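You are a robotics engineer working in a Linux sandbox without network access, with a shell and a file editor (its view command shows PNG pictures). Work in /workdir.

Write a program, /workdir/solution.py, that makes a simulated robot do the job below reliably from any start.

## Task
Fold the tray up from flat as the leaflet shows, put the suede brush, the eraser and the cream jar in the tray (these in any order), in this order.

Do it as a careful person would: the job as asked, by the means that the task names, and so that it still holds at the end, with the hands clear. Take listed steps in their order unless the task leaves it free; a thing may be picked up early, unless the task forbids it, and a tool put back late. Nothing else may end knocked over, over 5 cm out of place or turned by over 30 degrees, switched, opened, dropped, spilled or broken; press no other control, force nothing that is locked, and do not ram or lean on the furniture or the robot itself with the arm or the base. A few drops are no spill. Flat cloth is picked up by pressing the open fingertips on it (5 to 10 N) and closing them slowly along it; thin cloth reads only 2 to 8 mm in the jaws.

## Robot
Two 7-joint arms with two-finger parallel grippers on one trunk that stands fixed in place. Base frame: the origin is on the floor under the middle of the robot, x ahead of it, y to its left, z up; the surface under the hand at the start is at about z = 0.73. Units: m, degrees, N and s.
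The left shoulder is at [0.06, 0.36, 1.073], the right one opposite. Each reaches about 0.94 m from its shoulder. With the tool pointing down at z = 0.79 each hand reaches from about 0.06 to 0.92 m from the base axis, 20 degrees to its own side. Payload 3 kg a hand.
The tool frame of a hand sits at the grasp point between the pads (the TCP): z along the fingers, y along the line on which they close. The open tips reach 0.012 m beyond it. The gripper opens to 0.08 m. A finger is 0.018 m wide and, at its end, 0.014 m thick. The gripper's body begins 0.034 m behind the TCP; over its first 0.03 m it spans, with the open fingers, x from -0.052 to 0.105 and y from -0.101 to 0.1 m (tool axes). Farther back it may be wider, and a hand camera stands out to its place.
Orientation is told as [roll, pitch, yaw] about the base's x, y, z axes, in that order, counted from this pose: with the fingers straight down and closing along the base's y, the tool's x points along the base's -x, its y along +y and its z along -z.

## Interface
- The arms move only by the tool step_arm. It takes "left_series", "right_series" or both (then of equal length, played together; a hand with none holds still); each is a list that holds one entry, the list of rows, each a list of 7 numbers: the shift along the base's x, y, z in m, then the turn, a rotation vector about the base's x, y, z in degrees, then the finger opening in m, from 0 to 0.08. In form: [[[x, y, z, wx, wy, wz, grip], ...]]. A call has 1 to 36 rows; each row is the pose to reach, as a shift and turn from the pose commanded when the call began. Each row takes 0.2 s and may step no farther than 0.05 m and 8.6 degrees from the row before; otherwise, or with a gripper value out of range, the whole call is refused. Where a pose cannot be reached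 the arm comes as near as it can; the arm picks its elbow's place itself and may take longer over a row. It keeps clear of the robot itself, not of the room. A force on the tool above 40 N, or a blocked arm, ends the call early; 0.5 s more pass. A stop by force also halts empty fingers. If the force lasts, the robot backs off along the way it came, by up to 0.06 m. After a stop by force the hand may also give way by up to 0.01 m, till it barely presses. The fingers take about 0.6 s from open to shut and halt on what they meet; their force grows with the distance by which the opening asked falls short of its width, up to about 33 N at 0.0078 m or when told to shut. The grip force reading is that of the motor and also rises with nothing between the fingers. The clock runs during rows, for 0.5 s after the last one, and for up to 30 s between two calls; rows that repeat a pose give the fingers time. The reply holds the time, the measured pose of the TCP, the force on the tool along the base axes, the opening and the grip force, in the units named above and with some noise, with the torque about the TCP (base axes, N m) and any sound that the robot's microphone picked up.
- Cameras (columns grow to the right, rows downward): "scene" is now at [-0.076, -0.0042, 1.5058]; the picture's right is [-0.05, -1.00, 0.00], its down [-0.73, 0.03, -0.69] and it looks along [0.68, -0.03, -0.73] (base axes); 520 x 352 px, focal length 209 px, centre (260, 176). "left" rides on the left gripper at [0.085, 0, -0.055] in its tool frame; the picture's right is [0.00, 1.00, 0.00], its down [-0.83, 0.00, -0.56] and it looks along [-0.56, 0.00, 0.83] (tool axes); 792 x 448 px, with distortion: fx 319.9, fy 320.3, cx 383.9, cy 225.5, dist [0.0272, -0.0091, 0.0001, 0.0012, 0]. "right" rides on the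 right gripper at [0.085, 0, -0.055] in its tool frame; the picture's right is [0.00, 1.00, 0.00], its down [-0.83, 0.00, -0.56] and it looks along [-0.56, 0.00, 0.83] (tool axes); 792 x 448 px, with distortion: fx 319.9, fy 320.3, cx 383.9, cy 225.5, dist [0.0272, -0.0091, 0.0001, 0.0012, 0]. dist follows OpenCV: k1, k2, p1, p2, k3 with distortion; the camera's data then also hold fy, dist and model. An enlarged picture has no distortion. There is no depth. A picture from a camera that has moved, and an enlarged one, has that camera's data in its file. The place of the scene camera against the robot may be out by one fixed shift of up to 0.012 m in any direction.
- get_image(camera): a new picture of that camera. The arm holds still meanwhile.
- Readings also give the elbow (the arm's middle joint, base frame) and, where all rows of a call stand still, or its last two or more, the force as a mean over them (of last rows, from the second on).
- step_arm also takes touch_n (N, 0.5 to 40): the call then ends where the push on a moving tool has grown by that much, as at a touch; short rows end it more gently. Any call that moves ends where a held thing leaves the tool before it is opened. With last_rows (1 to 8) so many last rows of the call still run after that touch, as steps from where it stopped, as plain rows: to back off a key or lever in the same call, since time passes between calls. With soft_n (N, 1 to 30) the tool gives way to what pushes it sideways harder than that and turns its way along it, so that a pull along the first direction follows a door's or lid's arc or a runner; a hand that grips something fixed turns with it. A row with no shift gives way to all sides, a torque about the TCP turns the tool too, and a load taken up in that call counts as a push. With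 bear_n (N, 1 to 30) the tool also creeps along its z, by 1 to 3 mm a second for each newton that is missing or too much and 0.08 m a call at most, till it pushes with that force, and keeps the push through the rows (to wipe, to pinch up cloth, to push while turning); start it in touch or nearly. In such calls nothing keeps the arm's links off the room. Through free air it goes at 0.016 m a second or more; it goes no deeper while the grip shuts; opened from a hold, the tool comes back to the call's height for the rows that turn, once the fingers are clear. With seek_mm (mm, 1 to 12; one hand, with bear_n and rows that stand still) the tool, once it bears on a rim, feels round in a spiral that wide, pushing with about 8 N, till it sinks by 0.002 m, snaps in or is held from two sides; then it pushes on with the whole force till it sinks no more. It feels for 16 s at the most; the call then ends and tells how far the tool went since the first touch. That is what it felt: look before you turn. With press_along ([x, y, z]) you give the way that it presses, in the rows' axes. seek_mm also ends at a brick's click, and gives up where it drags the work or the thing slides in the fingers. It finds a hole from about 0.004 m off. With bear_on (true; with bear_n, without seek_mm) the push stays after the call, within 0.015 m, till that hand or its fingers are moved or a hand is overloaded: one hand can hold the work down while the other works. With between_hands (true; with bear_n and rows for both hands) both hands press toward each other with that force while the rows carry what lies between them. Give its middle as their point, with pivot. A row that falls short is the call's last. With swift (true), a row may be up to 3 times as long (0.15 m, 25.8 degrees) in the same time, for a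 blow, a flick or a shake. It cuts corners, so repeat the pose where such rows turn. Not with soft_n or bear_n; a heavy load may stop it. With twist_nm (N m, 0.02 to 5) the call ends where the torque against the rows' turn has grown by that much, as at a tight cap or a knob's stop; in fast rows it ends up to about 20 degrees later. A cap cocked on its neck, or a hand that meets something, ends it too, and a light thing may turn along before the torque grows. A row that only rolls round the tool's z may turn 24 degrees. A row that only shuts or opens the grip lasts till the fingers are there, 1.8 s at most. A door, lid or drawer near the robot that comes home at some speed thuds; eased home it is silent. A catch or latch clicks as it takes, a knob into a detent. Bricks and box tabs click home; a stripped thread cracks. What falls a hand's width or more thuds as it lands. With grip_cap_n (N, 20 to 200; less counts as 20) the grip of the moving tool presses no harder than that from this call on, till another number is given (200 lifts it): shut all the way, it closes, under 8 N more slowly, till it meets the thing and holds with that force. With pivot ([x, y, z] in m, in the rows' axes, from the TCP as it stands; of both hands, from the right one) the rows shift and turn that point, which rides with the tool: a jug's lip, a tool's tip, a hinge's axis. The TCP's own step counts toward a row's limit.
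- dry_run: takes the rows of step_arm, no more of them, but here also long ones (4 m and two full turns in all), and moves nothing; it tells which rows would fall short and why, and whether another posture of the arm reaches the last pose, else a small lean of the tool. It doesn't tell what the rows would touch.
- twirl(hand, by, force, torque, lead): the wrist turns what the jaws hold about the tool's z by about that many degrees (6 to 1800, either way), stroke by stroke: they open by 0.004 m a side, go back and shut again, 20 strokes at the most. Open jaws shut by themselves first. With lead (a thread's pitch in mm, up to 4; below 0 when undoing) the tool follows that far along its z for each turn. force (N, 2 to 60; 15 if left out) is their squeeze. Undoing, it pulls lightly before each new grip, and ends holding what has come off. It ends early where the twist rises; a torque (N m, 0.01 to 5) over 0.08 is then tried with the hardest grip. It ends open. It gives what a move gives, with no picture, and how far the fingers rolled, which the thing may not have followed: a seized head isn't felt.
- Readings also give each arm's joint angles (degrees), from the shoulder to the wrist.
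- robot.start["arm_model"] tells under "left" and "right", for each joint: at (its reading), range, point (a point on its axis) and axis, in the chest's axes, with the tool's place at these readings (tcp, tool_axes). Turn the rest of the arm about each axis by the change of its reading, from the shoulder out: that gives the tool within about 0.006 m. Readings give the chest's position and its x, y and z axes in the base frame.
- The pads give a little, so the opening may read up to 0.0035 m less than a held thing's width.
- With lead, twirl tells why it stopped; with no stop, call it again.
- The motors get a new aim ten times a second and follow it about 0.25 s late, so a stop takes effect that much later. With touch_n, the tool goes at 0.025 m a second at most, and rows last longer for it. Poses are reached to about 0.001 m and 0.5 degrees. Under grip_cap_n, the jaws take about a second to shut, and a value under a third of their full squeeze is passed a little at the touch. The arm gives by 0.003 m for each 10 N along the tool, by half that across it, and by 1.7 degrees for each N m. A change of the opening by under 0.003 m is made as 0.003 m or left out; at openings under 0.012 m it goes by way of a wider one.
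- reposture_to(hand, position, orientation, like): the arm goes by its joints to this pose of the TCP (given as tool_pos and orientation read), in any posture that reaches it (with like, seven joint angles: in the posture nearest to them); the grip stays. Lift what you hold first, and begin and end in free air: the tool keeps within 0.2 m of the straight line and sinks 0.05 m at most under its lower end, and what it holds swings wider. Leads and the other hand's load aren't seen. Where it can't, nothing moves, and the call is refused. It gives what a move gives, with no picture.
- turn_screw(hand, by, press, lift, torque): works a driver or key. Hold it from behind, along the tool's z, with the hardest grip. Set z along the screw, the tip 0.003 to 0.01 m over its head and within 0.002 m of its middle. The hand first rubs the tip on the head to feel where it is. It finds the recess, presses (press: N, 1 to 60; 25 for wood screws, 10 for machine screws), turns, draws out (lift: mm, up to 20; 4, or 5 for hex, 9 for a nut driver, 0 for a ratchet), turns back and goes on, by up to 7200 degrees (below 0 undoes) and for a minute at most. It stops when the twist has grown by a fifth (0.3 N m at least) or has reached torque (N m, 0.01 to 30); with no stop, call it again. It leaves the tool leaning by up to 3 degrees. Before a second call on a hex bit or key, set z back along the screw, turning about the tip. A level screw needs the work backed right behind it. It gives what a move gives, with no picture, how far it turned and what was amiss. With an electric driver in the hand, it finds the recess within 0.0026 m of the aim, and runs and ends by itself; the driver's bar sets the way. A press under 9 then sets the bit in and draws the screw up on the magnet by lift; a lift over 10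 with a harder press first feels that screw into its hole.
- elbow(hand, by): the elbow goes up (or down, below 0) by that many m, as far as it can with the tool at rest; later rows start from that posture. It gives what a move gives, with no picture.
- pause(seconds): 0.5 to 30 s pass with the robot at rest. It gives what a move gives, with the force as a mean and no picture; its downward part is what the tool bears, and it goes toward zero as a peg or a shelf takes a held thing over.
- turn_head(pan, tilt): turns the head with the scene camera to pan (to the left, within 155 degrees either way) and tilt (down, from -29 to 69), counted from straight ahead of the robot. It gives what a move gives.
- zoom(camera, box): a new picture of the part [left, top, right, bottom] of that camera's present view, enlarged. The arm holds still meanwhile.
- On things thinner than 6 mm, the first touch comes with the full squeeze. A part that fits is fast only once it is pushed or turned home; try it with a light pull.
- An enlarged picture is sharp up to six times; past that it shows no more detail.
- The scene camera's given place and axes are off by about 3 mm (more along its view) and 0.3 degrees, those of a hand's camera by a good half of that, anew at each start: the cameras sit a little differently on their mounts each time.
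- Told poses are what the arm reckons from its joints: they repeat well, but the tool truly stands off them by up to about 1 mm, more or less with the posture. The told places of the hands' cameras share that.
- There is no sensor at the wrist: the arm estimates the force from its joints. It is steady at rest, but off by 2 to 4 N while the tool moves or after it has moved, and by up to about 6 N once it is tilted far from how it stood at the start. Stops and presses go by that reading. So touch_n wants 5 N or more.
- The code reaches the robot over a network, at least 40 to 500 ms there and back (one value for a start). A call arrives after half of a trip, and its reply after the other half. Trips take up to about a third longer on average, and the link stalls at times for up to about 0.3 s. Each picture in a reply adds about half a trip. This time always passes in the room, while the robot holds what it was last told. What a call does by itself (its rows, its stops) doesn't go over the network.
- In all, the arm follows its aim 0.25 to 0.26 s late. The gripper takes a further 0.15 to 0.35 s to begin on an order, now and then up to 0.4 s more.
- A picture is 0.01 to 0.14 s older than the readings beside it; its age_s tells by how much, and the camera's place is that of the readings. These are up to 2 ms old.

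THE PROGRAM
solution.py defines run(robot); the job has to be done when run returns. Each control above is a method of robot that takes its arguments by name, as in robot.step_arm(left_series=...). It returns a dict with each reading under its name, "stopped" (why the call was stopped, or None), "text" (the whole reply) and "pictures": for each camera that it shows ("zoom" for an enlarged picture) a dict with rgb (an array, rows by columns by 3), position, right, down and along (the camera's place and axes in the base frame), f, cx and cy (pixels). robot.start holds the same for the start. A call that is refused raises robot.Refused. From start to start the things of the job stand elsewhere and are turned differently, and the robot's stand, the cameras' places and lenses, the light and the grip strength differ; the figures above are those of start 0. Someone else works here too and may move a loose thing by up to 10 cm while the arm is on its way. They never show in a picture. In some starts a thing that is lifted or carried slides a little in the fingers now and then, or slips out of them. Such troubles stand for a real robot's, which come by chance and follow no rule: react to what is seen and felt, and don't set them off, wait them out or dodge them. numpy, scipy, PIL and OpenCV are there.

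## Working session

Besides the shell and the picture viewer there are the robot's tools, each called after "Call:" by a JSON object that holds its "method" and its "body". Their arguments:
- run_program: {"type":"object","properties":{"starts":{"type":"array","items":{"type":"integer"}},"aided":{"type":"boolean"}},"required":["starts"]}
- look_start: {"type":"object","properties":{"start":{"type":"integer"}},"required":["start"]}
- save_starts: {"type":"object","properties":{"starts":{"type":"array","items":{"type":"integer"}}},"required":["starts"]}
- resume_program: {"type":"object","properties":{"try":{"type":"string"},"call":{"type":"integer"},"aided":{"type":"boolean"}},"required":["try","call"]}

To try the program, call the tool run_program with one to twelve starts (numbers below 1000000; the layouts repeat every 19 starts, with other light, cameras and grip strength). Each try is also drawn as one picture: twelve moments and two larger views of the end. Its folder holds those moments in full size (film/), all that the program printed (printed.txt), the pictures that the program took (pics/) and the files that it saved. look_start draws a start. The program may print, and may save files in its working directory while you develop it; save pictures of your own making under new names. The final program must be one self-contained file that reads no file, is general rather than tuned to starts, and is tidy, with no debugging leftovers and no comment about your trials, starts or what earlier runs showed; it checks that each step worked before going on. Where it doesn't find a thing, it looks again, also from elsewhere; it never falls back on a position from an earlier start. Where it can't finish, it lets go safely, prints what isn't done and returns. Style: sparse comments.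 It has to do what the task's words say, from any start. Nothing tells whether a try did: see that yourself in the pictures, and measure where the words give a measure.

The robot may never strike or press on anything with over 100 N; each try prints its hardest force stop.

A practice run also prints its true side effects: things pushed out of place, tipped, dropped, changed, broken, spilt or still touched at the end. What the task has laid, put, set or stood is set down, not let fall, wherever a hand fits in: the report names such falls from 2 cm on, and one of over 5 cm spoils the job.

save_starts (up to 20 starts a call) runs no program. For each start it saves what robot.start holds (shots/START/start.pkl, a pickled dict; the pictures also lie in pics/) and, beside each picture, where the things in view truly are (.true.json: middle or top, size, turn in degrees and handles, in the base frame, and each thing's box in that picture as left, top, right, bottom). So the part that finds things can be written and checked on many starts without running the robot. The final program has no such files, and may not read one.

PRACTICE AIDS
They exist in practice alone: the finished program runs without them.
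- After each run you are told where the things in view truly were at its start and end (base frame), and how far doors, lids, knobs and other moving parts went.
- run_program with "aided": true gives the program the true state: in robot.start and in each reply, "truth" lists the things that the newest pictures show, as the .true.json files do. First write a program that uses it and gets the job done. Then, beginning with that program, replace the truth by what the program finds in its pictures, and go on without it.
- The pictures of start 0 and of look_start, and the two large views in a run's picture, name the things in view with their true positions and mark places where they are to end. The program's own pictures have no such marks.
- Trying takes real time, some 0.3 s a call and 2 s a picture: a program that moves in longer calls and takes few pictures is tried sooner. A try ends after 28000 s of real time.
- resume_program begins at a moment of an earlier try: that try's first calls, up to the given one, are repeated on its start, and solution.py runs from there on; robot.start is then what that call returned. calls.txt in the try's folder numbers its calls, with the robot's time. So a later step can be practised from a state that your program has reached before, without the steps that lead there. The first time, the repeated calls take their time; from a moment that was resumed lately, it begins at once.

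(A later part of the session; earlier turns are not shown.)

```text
truly, at the start (base frame, m): tray middle [0.678, 0.26, 0.731], turned 62.0 degrees; suede brush middle [0.69, -0.142, 0.755], turned 153.0 degrees; tray inside top [0.675, 0.262, 0.733], turned 62.0 degrees; eraser middle [0.649, -0.21, 0.75], turned 142.0 degrees; cream jar middle [0.605, -0.285, 0.76], turned 149.0 degrees; tray left back ear middle [0.524, 0.181, 0.731], turned to 0.0 degrees (shut 90.0, open 0.0); tray left outer wall middle [0.612, 0.134, 0.731], turned to 0.0 degrees (shut 90.0, open 0.0); tray back wall middle [0.589, 0.307, 0.731], turned to 0.0 degrees (shut 90.0, open 0.0); tray left wall top middle [0.597, 0.105, 0.731], turned to 0.0 degrees (shut 90.0, open 0.0); small black work board middle [0.652, -0.206, 0.735], turned 149.0 degrees; tray left inner wall middle [0.582, 0.077, 0.731], turned to 0.0 degrees (shut 90.0, open 0.0); tray left front ear middle [0.7, 0.088, 0.731], turned to 0.0 degrees (shut 90.0, open 0.0); tray front wall middle [0.767, 0.213, 0.731], turned to 0.0 degrees (shut 90.0, open 0.0); tray right back ear middle [0.657, 0.432, 0.731], turned to 0.0 degrees (shut 90.0, open 0.0); tray right outer wall middle [0.745, 0.386, 0.731], turned to 0.0 degrees (shut 90.0, open 0.0); tray right wall top middle [0.76, 0.414, 0.731], turned to 0.0 degrees (shut 90.0, open 0.0)
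truly, at the end (base frame, m): tray middle [0.546, 0.25, 0.731], turned 86.0 degrees; suede brush middle [0.69, -0.142, 0.755], turned 153.0 degrees; tray inside top [0.542, 0.25, 0.733], turned 86.0 degrees; eraser middle [0.649, -0.21, 0.75], turned 142.0 degrees; cream jar middle [0.605, -0.285, 0.76], turned 149.0 degrees; tray right outer wall middle [0.555, 0.392, 0.732], turned to 0.1 degrees (shut 90.0, open 0.0); tray back wall middle [0.446, 0.256, 0.737], turned to 11.8 degrees (shut 90.0, open 0.0); tray right front ear middle [0.646, 0.381, 0.758], turned to -32.9 degrees (shut 90.0, open 0.0); tray front wall middle [0.62, 0.245, 0.761], turned to 85.3 degrees (shut 90.0, open 0.0); tray left back ear middle [0.439, 0.115, 0.737], turned to -0.7 degrees (shut 90.0, open 0.0); tray right wall top middle [0.558, 0.425, 0.732], turned to -0.0 degrees (shut 90.0, open 0.0); tray right back ear middle [0.457, 0.398, 0.737], turned to 0.3 degrees (shut 90.0, open 0.0); tray right inner wall middle [0.56, 0.456, 0.732], turned to -0.1 degrees (shut 90.0, open 0.0); tray left outer wall middle [0.537, 0.108, 0.732], turned to 0.1 degrees (shut 90.0, open 0.0); tray left wall top middle [0.535, 0.076, 0.732], turned to 0.1 degrees (shut 90.0, open 0.0); tray left inner wall middle [0.533, 0.044, 0.732], turned to 0.1 degrees (shut 90.0, open 0.0)
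truly, parts that move: tray left back ear turns from 90 (shut) to 0 (open) degrees: 0 at the start, -0.7 to 1 on the way, -0.7 at the end; tray left outer wall turns from 90 (shut) to 0 (open) degrees: 0 at the start, -0.4 to 1 on the way, 0.1 at the end; tray back wall turns from 90 (shut) to 0 (open) degrees: 0 at the start, -0.7 to 29.6 on the way, 11.8 at the end; tray left wall top turns from 90 (shut) to 0 (open) degrees: 0 at the start, 0 to 0.5 on the way, 0.1 at the end; tray left inner wall turns from 90 (shut) to 0 (open) degrees: 0 at the start, 0 to 0.4 on the way, 0.1 at the end; tray left front ear turns from 90 (shut) to 0 (open) degrees: 0 at the start, -71.6 to 0 on the way, -36.6 at the end; tray front wall turns from 90 (shut) to 0 (open) degrees: 0 at the start, 0 to 158.8 on the way, 85.3 at the end; tray right back ear turns from 90 (shut) to 0 (open) degrees: 0 at the start, -0.7 to 4 on the way, 0.3 at the end
Not done: the near long wall, the left ears, the right ears, the right end wall, the left end wall, setting it ready, and filling the tray (a pose is out of reach).

start 21: the program ran to its end; ended at 580 s after 272 calls; force stops 0; side effects: none; picture: runs/047_start21/film.png
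truly, at the start (base frame, m): tray middle [0.627, 0.017, 0.731], turned -65.0 degrees; suede brush middle [0.782, -0.371, 0.755], turned 71.0 degrees; tray inside top [0.631, 0.019, 0.733], turned -65.0 degrees; eraser middle [0.708, -0.34, 0.75], turned 60.0 degrees; cream jar middle [0.628, -0.306, 0.76], turned 67.0 degrees; tray left outer wall middle [0.568, 0.147, 0.731], turned to 0.0 degrees (shut 90.0, open 0.0); tray left wall top middle [0.555, 0.176, 0.731], turned to 0.0 degrees (shut 90.0, open 0.0); tray left inner wall middle [0.542, 0.205, 0.731], turned to 0.0 degrees (shut 90.0, open 0.0); tray left front ear middle [0.478, 0.105, 0.731], turned to 0.0 degrees (shut 90.0, open 0.0); tray left back ear middle [0.659, 0.188, 0.731], turned to 0.0 degrees (shut 90.0, open 0.0); tray front wall middle [0.536, -0.024, 0.731], turned to 0.0 degrees (shut 90.0, open 0.0); tray back wall middle [0.719, 0.059, 0.731], turned to 0.0 degrees (shut 90.0, open 0.0); tray right front ear middle [0.596, -0.153, 0.731], turned to 0.0 degrees (shut 90.0, open 0.0); small black work board middle [0.713, -0.342, 0.735], turned 67.0 degrees; tray right outer wall middle [0.687, -0.112, 0.731], turned to 0.0 degrees (shut 90.0, open 0.0); tray right inner wall middle [0.713, -0.171, 0.731], turned to 0.0 degrees (shut 90.0, open 0.0)
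truly, at the end (base frame, m): tray middle [0.588, 0.062, 0.731], turned -99.0 degrees; suede brush middle [0.576, 0.096, 0.748], turned 81.0 degrees; tray inside top [0.592, 0.061, 0.733], turned -99.0 degrees; eraser middle [0.601, 0.005, 0.743], turned -9.0 degrees; cream jar middle [0.625, 0.096, 0.753], turned 58.0 degrees; tray right wall top middle [0.57, -0.047, 0.79], turned to 89.2 degrees (shut 90.0, open 0.0); tray back wall middle [0.658, 0.05, 0.761], turned to 90.6 degrees (shut 90.0, open 0.0); tray right inner wall middle [0.571, -0.043, 0.761], turned to 90.1 degrees (shut 90.0, open 0.0); tray right outer wall middle [0.569, -0.05, 0.761], turned to 89.5 degrees (shut 90.0, open 0.0); tray front wall middle [0.517, 0.073, 0.761], turned to 90.2 degrees (shut 90.0, open 0.0); tray right front ear middle [0.531, -0.041, 0.759], turned to 89.6 degrees (shut 90.0, open 0.0); tray left wall top middle [0.605, 0.17, 0.79], turned to 89.9 degrees (shut 90.0, open 0.0); tray left inner wall middle [0.605, 0.167, 0.761], turned to 89.4 degrees (shut 90.0, open 0.0); tray left outer wall middle [0.606, 0.174, 0.761], turned to 89.5 degrees (shut 90.0, open 0.0); tray left front ear middle [0.567, 0.177, 0.759], turned to 89.6 degrees (shut 90.0, open 0.0); tray leaflet middle [0.929, 0.105, 0.863], turned -88.0 degrees
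truly, parts that move: tray left outer wall turns from 90 (shut) to 0 (open) degrees: 0 at the start, 0 to 90.4 on the way, 89.5 at the end; tray left wall top turns from 90 (shut) to 0 (open) degrees: 0 at the start, 0 to 99.1 on the way, 89.9 at the end; tray left inner wall turns from 90 (shut) to 0 (open) degrees: 0 at the start, 0 to 103.5 on the way, 89.4 at the end; tray left front ear turns from 90 (shut) to 0 (open) degrees: 0 at the start, -69.3 to 154.3 on the way, 89.6 at the end; tray left back ear turns from 90 (shut) to 0 (open) degrees: 0 at the start, -70.5 to 150.7 on the way, 89.6 at the end; tray front wall turns from 90 (shut) to 0 (open) degrees: 0 at the start, -0.7 to 158.1 on the way, 90.2 at the end; tray back wall turns from 90 (shut) to 0 (open) degrees: 0 at the start, 0 to 158.4 on the way, 90.6 at the end; tray right front ear turns from 90 (shut) to 0 (open) degrees: 0 at the start, -69.3 to 152.9 on the way, 89.6 at the end

start 22: the program ran to its end; ended at 813 s after 346 calls; force stops 0; side effects: none; picture: runs/047_start22/film.png
truly, at the start (base frame, m): tray middle [0.501, 0.121, 0.731], turned -79.0 degrees; suede brush middle [0.686, -0.173, 0.755], turned 105.0 degrees; tray inside top [0.505, 0.122, 0.733], turned -79.0 degrees; eraser middle [0.608, -0.189, 0.75], turned 94.0 degrees; cream jar middle [0.522, -0.206, 0.76], turned 101.0 degrees; small black work board middle [0.613, -0.188, 0.735], turned 101.0 degrees; tray left back ear middle [0.571, 0.28, 0.731], turned to 0.0 degrees (shut 90.0, open 0.0); tray back wall middle [0.6, 0.14, 0.731], turned to 0.0 degrees (shut 90.0, open 0.0); tray left outer wall middle [0.473, 0.261, 0.731], turned to 0.0 degrees (shut 90.0, open 0.0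); tray leaflet middle [0.779, 0.188, 0.863], turned -88.0 degrees; tray left wall top middle [0.467, 0.293, 0.731], turned to 0.0 degrees (shut 90.0, open 0.0); tray left inner wall middle [0.461, 0.324, 0.731], turned to 0.0 degrees (shut 90.0, open 0.0); tray right inner wall middle [0.541, -0.082, 0.731], turned to 0.0 degrees (shut 90.0, open 0.0); tray left front ear middle [0.376, 0.241, 0.731], turned to 0.0 degrees (shut 90.0, open 0.0); tray front wall middle [0.402, 0.101, 0.731], turned to 0.0 degrees (shut 90.0, open 0.0); tray right wall top middle [0.535, -0.051, 0.731], turned to 0.0 degrees (shut 90.0, open 0.0)
truly, at the end (base frame, m): tray middle [0.437, 0.2, 0.731], turned -100.0 degrees; suede brush middle [0.425, 0.232, 0.748], turned 80.0 degrees; tray inside top [0.441, 0.199, 0.733], turned -100.0 degrees; eraser middle [0.573, -0.022, 0.74], turned -87.0 degrees; cream jar middle [0.472, 0.235, 0.753], turned 75.0 degrees; tray right wall top middle [0.417, 0.091, 0.79], turned to 88.8 degrees (shut 90.0, open 0.0); tray back wall middle [0.507, 0.187, 0.761], turned to 90.6 degrees (shut 90.0, open 0.0); tray right inner wall middle [0.418, 0.095, 0.761], turned to 90.5 degrees (shut 90.0, open 0.0); tray right outer wall middle [0.417, 0.088, 0.761], turned to 89.5 degrees (shut 90.0, open 0.0); tray front wall middle [0.366, 0.212, 0.761], turned to 90.0 degrees (shut 90.0, open 0.0); tray right front ear middle [0.379, 0.098, 0.759], turned to 89.6 degrees (shut 90.0, open 0.0); tray left wall top middle [0.456, 0.308, 0.789], turned to 90.6 degrees (shut 90.0, open 0.0); tray left inner wall middle [0.455, 0.304, 0.761], turned to 88.7 degrees (shut 90.0, open 0.0); tray left outer wall middle [0.456, 0.311, 0.761], turned to 89.5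 degrees (shut 90.0, open 0.0); tray left front ear middle [0.417, 0.315, 0.759], turned to 89.6 degrees (shut 90.0, open 0.0); tray leaflet middle [0.779, 0.188, 0.863], turned -88.0 degrees
truly, parts that move: tray left back ear turns from 90 (shut) to 0 (open) degrees: 0 at the start, -68.4 to 150.9 on the way, 89.6 at the end; tray back wall turns from 90 (shut) to 0 (open) degrees: 0 at the start, 0 to 157.8 on the way, 90.6 at the end; tray left outer wall turns from 90 (shut) to 0 (open) degrees: 0 at the start, 0 to 90.4 on the way, 89.5 at the end; tray left wall top turns from 90 (shut) to 0 (open) degrees: 0 at the start, 0 to 99.4 on the way, 90.6 at the end; tray left inner wall turns from 90 (shut) to 0 (open) degrees: 0 at the start, 0 to 107.7 on the way, 88.7 at the end; tray right inner wall turns from 90 (shut) to 0 (open) degrees: 0 at the start, 0 to 105.7 on the way, 90.5 at the end; tray left front ear turns from 90 (shut) to 0 (open) degrees: 0 at the start, -68.3 to 153.9 on the way, 89.6 at the end; tray front wall turns from 90 (shut) to 0 (open) degrees: 0 at the start, -1 to 157.7 on the way, 90 at the end
Not done: the eraser is not in the tray (the eraser is not in view).

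start 24: the program ran to its end; ended at 575 s after 280 calls; force stops 0; side effects: none; picture: runs/047_start24/film.png
truly, at the start (base frame, m): tray middle [0.503, 0.199, 0.731], turned -93.0 degrees; suede brush middle [0.565, -0.139, 0.755], turned -157.0 degrees; tray inside top [0.507, 0.198, 0.733], turned -93.0 degrees; eraser middle [0.591, -0.215, 0.75], turned -168.0 degrees; cream jar middle [0.619, -0.297, 0.76], turned -161.0 degrees; small black work board middle [0.589, -0.21, 0.735], turned -161.0 degrees; tray back wall middle [0.603, 0.193, 0.731], turned to 0.0 degrees (shut 90.0, open 0.0); tray left back ear middle [0.61, 0.335, 0.731], turned to 0.0 degrees (shut 90.0, open 0.0); tray left outer wall middle [0.511, 0.341, 0.731], turned to 0.0 degrees (shut 90.0, open 0.0); tray left wall top middle [0.513, 0.373, 0.731], turned to 0.0 degrees (shut 90.0, open 0.0); tray right inner wall middle [0.491, -0.008, 0.731], turned to 0.0 degrees (shut 90.0, open 0.0); tray leaflet middle [0.853, 0.121, 0.863], turned -86.0 degrees; tray right back ear middle [0.594, 0.051, 0.731], turned to 0.0 degrees (shut 90.0, open 0.0); tray left inner wall middle [0.515, 0.405, 0.731], turned to 0.0 degrees (shut 90.0, open 0.0); tray front wall middle [0.402, 0.204, 0.731], turned to 0.0 degrees (shut 90.0, open 0.0); tray right outer wall middle [0.495, 0.056, 0.731], turned to 0.0 degrees (shut 90.0, open 0.0)
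truly, at the end (base frame, m): tray middle [0.488, 0.16, 0.731], turned -100.0 degrees; suede brush middle [0.477, 0.19, 0.748], turned -100.0 degrees; tray inside top [0.492, 0.159, 0.733], turned -100.0 degrees; eraser middle [0.501, 0.102, 0.743], turned 171.0 degrees; cream jar middle [0.525, 0.194, 0.753], turned -171.0 degrees; tray right wall top middle [0.47, 0.051, 0.79], turned to 89.3 degrees (shut 90.0, open 0.0); tray back wall middle [0.559, 0.148, 0.761], turned to 89.5 degrees (shut 90.0, open 0.0); tray right inner wall middle [0.47, 0.055, 0.761], turned to 90.0 degrees (shut 90.0, open 0.0); tray right outer wall middle [0.469, 0.048, 0.761], turned to 89.5 degrees (shut 90.0, open 0.0); tray right back ear middle [0.509, 0.045, 0.76], turned to 89.6 degrees (shut 90.0, open 0.0); tray front wall middle [0.417, 0.172, 0.761], turned to 90.0 degrees (shut 90.0, open 0.0); tray right front ear middle [0.431, 0.058, 0.759], turned to 89.6 degrees (shut 90.0, open 0.0); tray left wall top middle [0.506, 0.268, 0.789], turned to 90.6 degrees (shut 90.0, open 0.0); tray left inner wall middle [0.506, 0.265, 0.761], turned to 88.7 degrees (shut 90.0, open 0.0); tray left back ear middle [0.545, 0.262, 0.76], turned to 89.6 degrees (shut 90.0, open 0.0); tray left outer wall middle [0.507, 0.272, 0.761], turned to 89.5 degrees (shut 90.0, open 0.0)
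truly, parts that move: tray back wall turns from 90 (shut) to 0 (open) degrees: 0 at the start, 0 to 157.9 on the way, 89.5 at the end; tray left back ear turns from 90 (shut) to 0 (open) degrees: 0 at the start, -68.7 to 150.2 on the way, 89.6 at the end; tray left outer wall turns from 90 (shut) to 0 (open) degrees: 0 at the start, -0.9 to 90.4 on the way, 89.5 at the end; tray left wall top turns from 90 (shut) to 0 (open) degrees: 0 at the start, 0 to 99.9 on the way, 90.6 at the end; tray right inner wall turns from 90 (shut) to 0 (open) degrees: 0 at the start, 0 to 109.8 on the way, 90 at the end; tray right back ear turns from 90 (shut) to 0 (open) degrees: 0 at the start, -68.7 to 149.3 on the way, 89.6 at the end; tray left inner wall turns from 90 (shut) to 0 (open) degrees: 0 at the start, 0 to 109.2 on the way, 88.7 at the end; tray front wall turns from 90 (shut) to 0 (open) degrees: 0 at the start, -1 to 157.6 on the way, 90 at the end

start 30: the program ran to its end; ended at 743 s after 334 calls; force stops 0; side effects: none; picture: runs/047_start30/film.png
truly, at the start (base frame, m): tray middle [0.686, 0.219, 0.731], turned -89.0 degrees; suede brush middle [0.738, -0.285, 0.755], turned -26.0 degrees; tray inside top [0.69, 0.22, 0.733], turned -89.0 degrees; eraser middle [0.778, -0.215, 0.75], turned -37.0 degrees; cream jar middle [0.821, -0.14, 0.76], turned -30.0 degrees; tray front wall middle [0.586, 0.217, 0.731], turned to 0.0 degrees (shut 90.0, open 0.0); tray left front ear middle [0.584, 0.359, 0.731], turned to 0.0 degrees (shut 90.0, open 0.0); tray right front ear middle [0.591, 0.075, 0.731], turned to 0.0 degrees (shut 90.0, open 0.0); tray left outer wall middle [0.683, 0.362, 0.731], turned to 0.0 degrees (shut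 90.0, open 0.0); tray right outer wall middle [0.69, 0.077, 0.731], turned to 0.0 degrees (shut 90.0, open 0.0); tray left wall top middle [0.682, 0.394, 0.731], turned to 0.0 degrees (shut 90.0, open 0.0); tray back wall middle [0.787, 0.222, 0.731], turned to 0.0 degrees (shut 90.0, open 0.0); tray right wall top middle [0.691, 0.045, 0.731], turned to 0.0 degrees (shut 90.0, open 0.0); tray left inner wall middle [0.681, 0.426, 0.731], turned to 0.0 degrees (shut 90.0, open 0.0); tray right inner wall middle [0.692, 0.013, 0.731], turned to 0.0 degrees (shut 90.0, open 0.0); tray left back ear middle [0.782, 0.364, 0.731], turned to 0.0 degrees (shut 90.0, open 0.0)
truly, at the end (base frame, m): tray middle [0.581, 0.06, 0.731], turned -100.0 degrees; suede brush middle [0.571, 0.093, 0.748], turned 80.0 degrees; tray inside top [0.585, 0.059, 0.733], turned -100.0 degrees; eraser middle [0.593, 0.002, 0.743], turned -11.0 degrees; cream jar middle [0.62, 0.093, 0.753], turned -57.0 degrees; tray right wall top middle [0.562, -0.049, 0.79], turned to 88.7 degrees (shut 90.0, open 0.0); tray back wall middle [0.652, 0.047, 0.761], turned to 89.4 degrees (shut 90.0, open 0.0); tray right inner wall middle [0.562, -0.045, 0.761], turned to 90.6 degrees (shut 90.0, open 0.0); tray right outer wall middle [0.561, -0.052, 0.761], turned to 89.5 degrees (shut 90.0, open 0.0); tray front wall middle [0.511, 0.073, 0.761], turned to 90.1 degrees (shut 90.0, open 0.0); tray right front ear middle [0.523, -0.042, 0.759], turned to 89.6 degrees (shut 90.0, open 0.0); tray left wall top middle [0.601, 0.168, 0.789], turned to 90.7 degrees (shut 90.0, open 0.0); tray left inner wall middle [0.6, 0.165, 0.761], turned to 88.6 degrees (shut 90.0, open 0.0); tray left outer wall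 middle [0.601, 0.172, 0.761], turned to 89.5 degrees (shut 90.0, open 0.0); tray left front ear middle [0.562, 0.175, 0.759], turned to 89.6 degrees (shut 90.0, open 0.0); small black work board middle [0.775, -0.22, 0.735], turned -30.0 degrees
truly, parts that move: tray front wall turns from 90 (shut) to 0 (open) degrees: 0 at the start, -5.9 to 157.7 on the way, 90.1 at the end; tray left front ear turns from 90 (shut) to 0 (open) degrees: 0 at the start, -68 to 154.5 on the way, 89.6 at the end; tray right front ear turns from 90 (shut) to 0 (open) degrees: 0 at the start, -68 to 151.7 on the way, 89.6 at the end; tray left outer wall turns from 90 (shut) to 0 (open) degrees: 0 at the start, -0.4 to 90.4 on the way, 89.5 at the end; tray right outer wall turns from 90 (shut) to 0 (open) degrees: 0 at the start, 0 to 90.5 on the way, 89.5 at the end; tray left wall top turns from 90 (shut) to 0 (open) degrees: 0 at the start, 0 to 99.3 on the way, 90.7 at the end; tray back wall turns from 90 (shut) to 0 (open) degrees: 0 at the start, 0 to 156.3 on the way, 89.4 at the end; tray right wall top turns from 90 (shut) to 0 (open) degrees: 0 at the start, 0 to 98.7 on the way, 88.7 at the end

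start 34: the program ran to its end; ended at 565 s after 262 calls; force stops 0; side effects: none; picture: runs/047_start34/film.png
truly, at the start (base frame, m): tray middle [0.606, 0.078, 0.731], turned -79.0 degrees; suede brush middle [0.721, -0.301, 0.755], turned 110.0 degrees; tray inside top [0.61, 0.079, 0.733], turned -79.0 degrees; eraser middle [0.644, -0.323, 0.75], turned 99.0 degrees; cream jar middle [0.561, -0.348, 0.76], turned 106.0 degrees; small black work board middle [0.649, -0.322, 0.735], turned 106.0 degrees; tray right inner wall middle [0.644, -0.125, 0.731], turned to 0.0 degrees (shut 90.0, open 0.0); tray front wall middle [0.507, 0.059, 0.731], turned to 0.0 degrees (shut 90.0, open 0.0); tray right wall top middle [0.638, -0.094, 0.731], turned to 0.0 degrees (shut 90.0, open 0.0); tray right front ear middle [0.535, -0.08, 0.731], turned to 0.0 degrees (shut 90.0, open 0.0); tray left front ear middle [0.481, 0.199, 0.731], turned to 0.0 degrees (shut 90.0, open 0.0); tray right outer wall middle [0.632, -0.062, 0.731], turned to 0.0 degrees (shut 90.0, open 0.0); tray left outer wall middle [0.579, 0.218, 0.731], turned to 0.0 degrees (shut 90.0, open 0.0); tray right back ear middle [0.73, -0.043, 0.731], turned to 0.0 degrees (shut 90.0, open 0.0); tray left wall top middle [0.573, 0.25, 0.731], turned to 0.0 degrees (shut 90.0, open 0.0); tray left inner wall middle [0.567, 0.281, 0.731], turned to 0.0 degrees (shut 90.0, open 0.0)
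truly, at the end (base frame, m): tray middle [0.583, 0.059, 0.731], turned -89.0 degrees; suede brush middle [0.568, 0.089, 0.748], turned -88.0 degrees; tray inside top [0.587, 0.059, 0.733], turned -89.0 degrees; eraser middle [0.608, 0.004, 0.743], turned -179.0 degrees; cream jar middle [0.614, 0.1, 0.753], turned 107.0 degrees; tray right wall top middle [0.584, -0.051, 0.79], turned to 89.2 degrees (shut 90.0, open 0.0); tray back wall middle [0.655, 0.06, 0.761], turned to 89.4 degrees (shut 90.0, open 0.0); tray right inner wall middle [0.584, -0.047, 0.761], turned to 90.1 degrees (shut 90.0, open 0.0); tray right outer wall middle [0.584, -0.054, 0.761], turned to 89.5 degrees (shut 90.0, open 0.0); tray right back ear middle [0.624, -0.05, 0.76], turned to 89.6 degrees (shut 90.0, open 0.0); tray front wall middle [0.511, 0.058, 0.761], turned to 90.3 degrees (shut 90.0, open 0.0); tray right front ear middle [0.545, -0.051, 0.759], turned to 89.6 degrees (shut 90.0, open 0.0); tray left wall top middle [0.581, 0.169, 0.79], turned to 89.4 degrees (shut 90.0, open 0.0); tray left inner wall middle [0.581, 0.166, 0.761], turned to 89.9 degrees (shut 90.0, open 0.0); tray left back ear middle [0.621, 0.17, 0.76], turned to 89.6 degrees (shut 90.0, open 0.0); tray left outer wall middle [0.581, 0.173, 0.761], turned to 89.5 degrees (shut 90.0, open 0.0)
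truly, parts that move: tray right inner wall turns from 90 (shut) to 0 (open) degrees: 0 at the start, 0 to 107.6 on the way, 90.1 at the end; tray front wall turns from 90 (shut) to 0 (open) degrees: 0 at the start, -0.7 to 157.7 on the way, 90.3 at the end; tray right wall top turns from 90 (shut) to 0 (open) degrees: 0 at the start, 0 to 98.5 on the way, 89.2 at the end; tray right front ear turns from 90 (shut) to 0 (open) degrees: 0 at the start, -68.3 to 150.8 on the way, 89.6 at the end; tray left front ear turns from 90 (shut) to 0 (open) degrees: 0 at the start, -68.3 to 151 on the way, 89.6 at the end; tray right outer wall turns from 90 (shut) to 0 (open) degrees: 0 at the start, 0 to 90.4 on the way, 89.5 at the end; tray left outer wall turns from 90 (shut) to 0 (open) degrees: 0 at the start, 0 to 90.4 on the way, 89.5 at the end; tray right back ear turns from 90 (shut) to 0 (open) degrees: 0 at the start, -68 to 149.9 on the way, 89.6 at the end

start 35: the program ran to its end; ended at 618 s after 283 calls; force stops 1, the hardest at 40 N; side effects: none; picture: runs/047_start35/film.png
truly, at the start (base frame, m): tray middle [0.478, 0.228, 0.731], turned -68.0 degrees; suede brush middle [0.558, -0.16, 0.755], turned -110.0 degrees; tray inside top [0.482, 0.229, 0.733], turned -68.0 degrees; eraser middle [0.631, -0.193, 0.75], turned -121.0 degrees; cream jar middle [0.711, -0.228, 0.76], turned -114.0 degrees; tray back wall middle [0.572, 0.265, 0.731], turned to 0.0 degrees (shut 90.0, open 0.0); tray left outer wall middle [0.426, 0.36, 0.731], turned to 0.0 degrees (shut 90.0, open 0.0); tray left back ear middle [0.518, 0.397, 0.731], turned to 0.0 degrees (shut 90.0, open 0.0); tray left wall top middle [0.414, 0.39,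 0.731], turned to 0.0 degrees (shut 90.0, open 0.0); small black work board middle [0.626, -0.191, 0.735], turned -114.0 degrees; tray front wall middle [0.385, 0.19, 0.731], turned to 0.0 degrees (shut 90.0, open 0.0); tray left inner wall middle [0.402, 0.42, 0.731], turned to 0.0 degrees (shut 90.0, open 0.0); tray left front ear middle [0.334, 0.323, 0.731], turned to 0.0 degrees (shut 90.0, open 0.0); tray right outer wall middle [0.531, 0.095, 0.731], turned to 0.0 degrees (shut 90.0, open 0.0); tray right back ear middle [0.623, 0.133, 0.731], turned to 0.0 degrees (shut 90.0, open 0.0); tray leaflet middle [0.807, 0.276, 0.863], turned -76.0 degrees
truly, at the end (base frame, m): tray middle [0.436, 0.199, 0.731], turned -100.0 degrees; suede brush middle [0.425, 0.231, 0.748], turned -100.0 degrees; tray inside top [0.44, 0.198, 0.733], turned -100.0 degrees; eraser middle [0.449, 0.142, 0.743], turned 170.0 degrees; cream jar middle [0.473, 0.234, 0.753], turned -143.0 degrees; tray right wall top middle [0.416, 0.091, 0.79], turned to 88.6 degrees (shut 90.0, open 0.0); tray back wall middle [0.506, 0.186, 0.761], turned to 89.4 degrees (shut 90.0, open 0.0); tray right inner wall middle [0.417, 0.094, 0.761], turned to 90.7 degrees (shut 90.0, open 0.0); tray right outer wall middle [0.416, 0.087, 0.761], turned to 89.5 degrees (shut 90.0, open 0.0); tray front wall middle [0.365, 0.212, 0.761], turned to 90.1 degrees (shut 90.0, open 0.0); tray right front ear middle [0.378, 0.098, 0.759], turned to 89.6 degrees (shut 90.0, open 0.0); tray left wall top middle [0.455, 0.308, 0.79], turned to 89.3 degrees (shut 90.0, open 0.0); tray left inner wall middle [0.454, 0.304, 0.761], turned to 90.0 degrees (shut 90.0, open 0.0); tray left outer wall middle [0.456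, 0.311, 0.761], turned to 89.5 degrees (shut 90.0, open 0.0); tray left front ear middle [0.416, 0.314, 0.759], turned to 89.6 degrees (shut 90.0, open 0.0); tray leaflet middle [0.807, 0.276, 0.863], turned -76.0 degrees
truly, parts that move: tray back wall turns from 90 (shut) to 0 (open) degrees: 0 at the start, 0 to 155.2 on the way, 89.4 at the end; tray left outer wall turns from 90 (shut) to 0 (open) degrees: 0 at the start, 0 to 90.4 on the way, 89.5 at the end; tray left back ear turns from 90 (shut) to 0 (open) degrees: 0 at the start, -59.9 to 150.3 on the way, 89.6 at the end; tray left wall top turns from 90 (shut) to 0 (open) degrees: 0 at the start, 0 to 99.6 on the way, 89.3 at the end; tray front wall turns from 90 (shut) to 0 (open) degrees: 0 at the start, -1.1 to 157.6 on the way, 90.1 at the end; tray left inner wall turns from 90 (shut) to 0 (open) degrees: 0 at the start, 0 to 107.8 on the way, 90 at the end; tray left front ear turns from 90 (shut) to 0 (open) degrees: 0 at the start, -68 to 151.5 on the way, 89.6 at the end; tray right outer wall turns from 90 (shut) to 0 (open) degrees: 0 at the start, -2.2 to 90.5 on the way, 89.5 at the end

start 39: the program ran to its end; ended at 673 s after 279 calls; force stops 0; side effects: none; picture: runs/047_start39/film.png
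truly, at the start (base frame, m): tray middle [0.545, 0.108, 0.731], turned -70.0 degrees; suede brush middle [0.53, -0.305, 0.755], turned -120.0 degrees; tray inside top [0.549, 0.109, 0.733], turned -70.0 degrees; eraser middle [0.596, -0.35, 0.75], turned -131.0 degrees; cream jar middle [0.668, -0.399, 0.76], turned -124.0 degrees; small black work board middle [0.592, -0.347, 0.735], turned -124.0 degrees; tray back wall middle [0.639, 0.143, 0.731], turned to 0.0 degrees (shut 90.0, open 0.0); tray front wall middle [0.45, 0.073, 0.731], turned to 0.0 degrees (shut 90.0, open 0.0); tray left outer wall middle [0.496, 0.242, 0.731], turned to 0.0 degrees (shut 90.0, open 0.0); tray left back ear middle [0.589, 0.276, 0.731], turned to 0.0 degrees (shut 90.0, open 0.0); tray left wall top middle [0.484, 0.272, 0.731], turned to 0.0 degrees (shut 90.0, open 0.0); tray right outer wall middle [0.594, -0.026, 0.731], turned to 0.0 degrees (shut 90.0, open 0.0); tray left front ear middle [0.403, 0.207, 0.731], turned to 0.0 degrees (shut 90.0, open 0.0); tray right front ear middle [0.501, -0.06, 0.731], turned to 0.0 degrees (shut 90.0, open 0.0); tray right back ear middle [0.687, 0.009, 0.731], turned to 0.0 degrees (shut 90.0, open 0.0); tray right inner wall middle [0.616, -0.086, 0.731], turned to 0.0 degrees (shut 90.0, open 0.0)
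truly, at the end (base frame, m): tray middle [0.508, 0.101, 0.731], turned -100.0 degrees; suede brush middle [0.497, 0.133, 0.748], turned -99.0 degrees; tray inside top [0.512, 0.1, 0.733], turned -100.0 degrees; eraser middle [0.522, 0.043, 0.743], turned 170.0 degrees; cream jar middle [0.546, 0.135, 0.753], turned -133.0 degrees; tray right wall top middle [0.489, -0.008, 0.79], turned to 89.1 degrees (shut 90.0, open 0.0); tray back wall middle [0.579, 0.088, 0.761], turned to 89.4 degrees (shut 90.0, open 0.0); tray right inner wall middle [0.49, -0.004, 0.761], turned to 90.2 degrees (shut 90.0, open 0.0); tray right outer wall middle [0.489, -0.011, 0.761], turned to 89.5 degrees (shut 90.0, open 0.0); tray right back ear middle [0.528, -0.015, 0.76], turned to 89.6 degrees (shut 90.0, open 0.0); tray front wall middle [0.438, 0.113, 0.761], turned to 90.0 degrees (shut 90.0, open 0.0); tray right front ear middle [0.45, -0.001, 0.759], turned to 89.6 degrees (shut 90.0, open 0.0); tray left wall top middle [0.527, 0.209, 0.789], turned to 90.5 degrees (shut 90.0, open 0.0); tray left inner wall middle [0.526, 0.205, 0.761], turned to 88.8 degrees (shut 90.0, open 0.0); tray left back ear middle [0.566, 0.202, 0.76], turned to 89.6 degrees (shut 90.0, open 0.0); tray left outer wall middle [0.527, 0.212, 0.761], turned to 89.5 degrees (shut 90.0, open 0.0)
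truly, parts that move: tray back wall turns from 90 (shut) to 0 (open) degrees: 0 at the start, 0 to 157 on the way, 89.4 at the end; tray front wall turns from 90 (shut) to 0 (open) degrees: 0 at the start, -1 to 156 on the way, 90 at the end; tray left outer wall turns from 90 (shut) to 0 (open) degrees: 0 at the start, -0.3 to 90.4 on the way, 89.5 at the end; tray left back ear turns from 90 (shut) to 0 (open) degrees: 0 at the start, -65.8 to 151 on the way, 89.6 at the end; tray left wall top turns from 90 (shut) to 0 (open) degrees: 0 at the start, 0 to 99.2 on the way, 90.5 at the end; tray right outer wall turns from 90 (shut) to 0 (open) degrees: 0 at the start, -1.5 to 90.5 on the way, 89.5 at the end; tray left front ear turns from 90 (shut) to 0 (open) degrees: 0 at the start, -62.5 to 152.1 on the way, 89.6 at the end; tray right front ear turns from 90 (shut) to 0 (open) degrees: 0 at the start, -62.5 to 151.9 on the way, 89.6 at the end

start 56: the program ran to its end; ended at 238 s after 111 calls; force stops 0; side effects: none; picture: runs/047_start56/film.png
truly, at the start (base frame, m): tray middle [0.627, 0.311, 0.731], turned -109.0 degrees; suede brush middle [0.667, -0.118, 0.755], turned -108.0 degrees; tray inside top [0.631, 0.309, 0.733], turned -109.0 degrees; eraser middle [0.741, -0.148, 0.75], turned -119.0 degrees; cream jar middle [0.821, -0.181, 0.76], turned -112.0 degrees; tray front wall middle [0.532, 0.343, 0.731], turned to 0.0 degrees (shut 90.0, open 0.0); tray right front ear middle [0.487, 0.209, 0.731], turned to 0.0 degrees (shut 90.0, open 0.0); small black work board middle [0.736, -0.146, 0.735], turned -112.0 degrees; tray right outer wall middle [0.581, 0.176, 0.731], turned to 0.0 degrees (shut 90.0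, open 0.0); tray right wall top middle [0.57, 0.145, 0.731], turned to 0.0 degrees (shut 90.0, open 0.0); tray left front ear middle [0.58, 0.477, 0.731], turned to 0.0 degrees (shut 90.0, open 0.0); tray right inner wall middle [0.56, 0.115, 0.731], turned to 0.0 degrees (shut 90.0, open 0.0); tray back wall middle [0.722, 0.278, 0.731], turned to 0.0 degrees (shut 90.0, open 0.0); tray left outer wall middle [0.674, 0.445, 0.731], turned to 0.0 degrees (shut 90.0, open 0.0); tray right back ear middle [0.674, 0.144, 0.731], turned to 0.0 degrees (shut 90.0, open 0.0); tray left wall top middle [0.684, 0.476, 0.731], turned to 0.0 degrees (shut 90.0, open 0.0)
truly, at the end (base frame, m): tray middle [0.511, 0.312, 0.731], turned -86.0 degrees; suede brush middle [0.667, -0.118, 0.755], turned -108.0 degrees; tray inside top [0.515, 0.313, 0.733], turned -86.0 degrees; eraser middle [0.741, -0.148, 0.75], turned -119.0 degrees; tray left outer wall middle [0.5, 0.454, 0.732], turned to 0.2 degrees (shut 90.0, open 0.0); tray left back ear middle [0.589, 0.456, 0.759], turned to -29.9 degrees (shut 90.0, open 0.0); tray back wall middle [0.583, 0.318, 0.761], turned to 87.5 degrees (shut 90.0, open 0.0); tray front wall middle [0.411, 0.305, 0.736], turned to 8.9 degrees (shut 90.0, open 0.0); tray right front ear middle [0.422, 0.163, 0.736], turned to 0.2 degrees (shut 90.0, open 0.0); tray left wall top middle [0.498, 0.487, 0.732], turned to 0.2 degrees (shut 90.0, open 0.0); tray left front ear middle [0.402, 0.447, 0.736], turned to 0.2 degrees (shut 90.0, open 0.0); tray right outer wall middle [0.521, 0.17, 0.732], turned to 0.5 degrees (shut 90.0, open 0.0); tray left inner wall middle [0.496, 0.518, 0.732], turned to 0.1 degrees (shut 90.0, open 0.0); tray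 right wall top middle [0.523, 0.138, 0.732], turned to 0.4 degrees (shut 90.0, open 0.0); tray right inner wall middle [0.526, 0.106, 0.733], turned to 0.4 degrees (shut 90.0, open 0.0); tray right back ear middle [0.611, 0.183, 0.758], turned to -34.9 degrees (shut 90.0, open 0.0)
truly, parts that move: tray front wall turns from 90 (shut) to 0 (open) degrees: 0 at the start, -0.7 to 23.4 on the way, 8.9 at the end; tray right front ear turns from 90 (shut) to 0 (open) degrees: 0 at the start, -0.1 to 0.9 on the way, 0.2 at the end; tray right outer wall turns from 90 (shut) to 0 (open) degrees: 0 at the start, 0 to 0.9 on the way, 0.5 at the end; tray right wall top turns from 90 (shut) to 0 (open) degrees: 0 at the start, 0 to 0.4 on the way, 0.4 at the end; tray left front ear turns from 90 (shut) to 0 (open) degrees: 0 at the start, -0.7 to 1.2 on the way, 0.2 at the end; tray right inner wall turns from 90 (shut) to 0 (open) degrees: 0 at the start, 0 to 0.4 on the way, 0.4 at the end; tray back wall turns from 90 (shut) to 0 (open) degrees: 0 at the start, 0 to 157.8 on the way, 87.5 at the end; tray left outer wall turns from 90 (shut) to 0 (open) degrees: 0 at the start, 0 to 1.8 on the way, 0.2 at the end
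Not done: the near long wall, the left ears, the right ears, the right end wall, the left end wall, setting it ready, and filling the tray (a pose is out of reach).
```

```bash
cd /workdir; for s in 19 56; do echo "=== $s"; grep -E "TROUBLE|STOP|reach|wound|reposture|spot|==" runs/047_start$s/log.txt | sed "s,| [bfl][wb][=e].*,," | cut -c1-220; done
```

```text
=== 19
#0 t=0 == survey ()
#6 t=5 == prepare ()
  spot (0.549 0.260 -0.1) edge (0.479 0.000 -0.1)
  #40 right hand out of reach, approached as far as the arm can: row 10 (row 10: the arm is stretched; short by 0.001 m and 5.0 degrees)
#45 t=95 == long_wall (1,)
  spot (0.549 0.260 -0.1) edge (0.479 0.000 -0.1)
  wound left [-61.  -9.  32. 140.   6.  48. -34.]
  #72 reposture left [ -2.  -8. -27. 140.  -5.  48. -25.]
#74 t=166 == long_wall (-1,)
  #82 right hand out of reach, approached as far as the arm can: row 19 (row 19: the arm would meet the other arm; short by 0.004 m and 0.0 degrees)
  #82 TROUBLE Trouble('a pose is out of reach') 
  #83 right hand out of reach, approached as far as the arm can: row 1 (row 1: the arm would meet the other arm; short by 0.011 m and 0.0 degrees)
#85 t=195 == long_wall (-1,)
  #93 right hand out of reach, approached as far as the arm can: row 19 (row 19: the arm would meet the other arm; short by 0.004 m and 0.0 degrees)
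  #93 TROUBLE Trouble('a pose is out of reach') 
  #94 right hand out of reach, approached as far as the arm can: row 1 (row 1: the arm would meet the other arm; short by 0.011 m and 0.0 degrees)
#96 t=225 == long_wall (-1,)
  spot (0.549 0.260 -0.1) edge (0.479 0.000 -0.1)
  #161 TROUBLE Trouble("the blank does not come to the table's edge") 
#161 t=366 == long_wall (-1,)
  #169 right hand out of reach, approached as far as the arm can: row 18 (row 18: the arm would meet the other arm; short by 0.004 m and 0.0 degrees)
  #169 TROUBLE Trouble('a pose is out of reach') 
  #170 right hand out of reach, approached as far as the arm can: row 1 (row 1: the arm would meet the other arm; short by 0.012 m and 0.0 degrees)
=== 56
#0 t=0 == survey ()
#6 t=4 == prepare ()
  spot (0.499 0.320 -0.2) edge (0.428 0.000 -0.2)
  #30 right hand out of reach, approached as far as the arm can: row 9 (row 9: the arm is stretched; short by 0.001 m and 6.0 degrees)
#35 t=65 == long_wall (1,)
  wound right [ 70.   6. -29. 125.   4.  50.  39.]
  #37 reposture right [ 44.   5.  -3. 125.   1.  50.  41.]
  spot (0.499 0.320 -0.2) edge (0.428 0.000 -0.2)
  wound left [-63.  -3.  29. 134.   2.  48. -36.]
  #62 reposture left [ -6.  -3. -28. 134.  -2.  48. -33.]
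#64 t=130 == long_wall (-1,)
  #72 right hand out of reach, approached as far as the arm can: row 5 (row 5: the arm would meet the other arm; short by 0.003 m and 0.0 degrees)
  #72 TROUBLE Trouble('a pose is out of reach') 
  #73 right hand out of reach, approached as far as the arm can: row 1 (row 1: the arm would meet the other arm; short by 0.012 m and 0.0 degrees)
#75 t=153 == long_wall (-1,)
  #83 right hand out of reach, approached as far as the arm can: row 17 (row 17: the arm would meet the other arm; short by 0.004 m and 0.0 degrees)
  #83 TROUBLE Trouble('a pose is out of reach') 
  #84 right hand out of reach, approached as far as the arm can: row 1 (row 1: the arm would meet the other arm; short by 0.012 m and 0.0 degrees)
#86 t=181 == long_wall (-1,)
  spot (0.499 0.320 -0.2) edge (0.428 0.000 -0.2)
  #98 right hand out of reach, approached as far as the arm can: row 14 (row 14: the arm would meet the other arm; short by 0.01 m and 3.0 degrees)
  #98 TROUBLE Trouble('a pose is out of reach') 
#100 t=211 == long_wall (-1,)
  #108 right hand out of reach, approached as far as the arm can: row 16 (row 16: the arm would meet the other arm; short by 0.003 m and 0.0 degrees)
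  #108 TROUBLE Trouble('a pose is out of reach') 
  #109 right hand out of reach, approached as far as the arm can: row 1 (row 1: the arm would meet the other arm; short by 0.012 m and 0.0 degrees)
```

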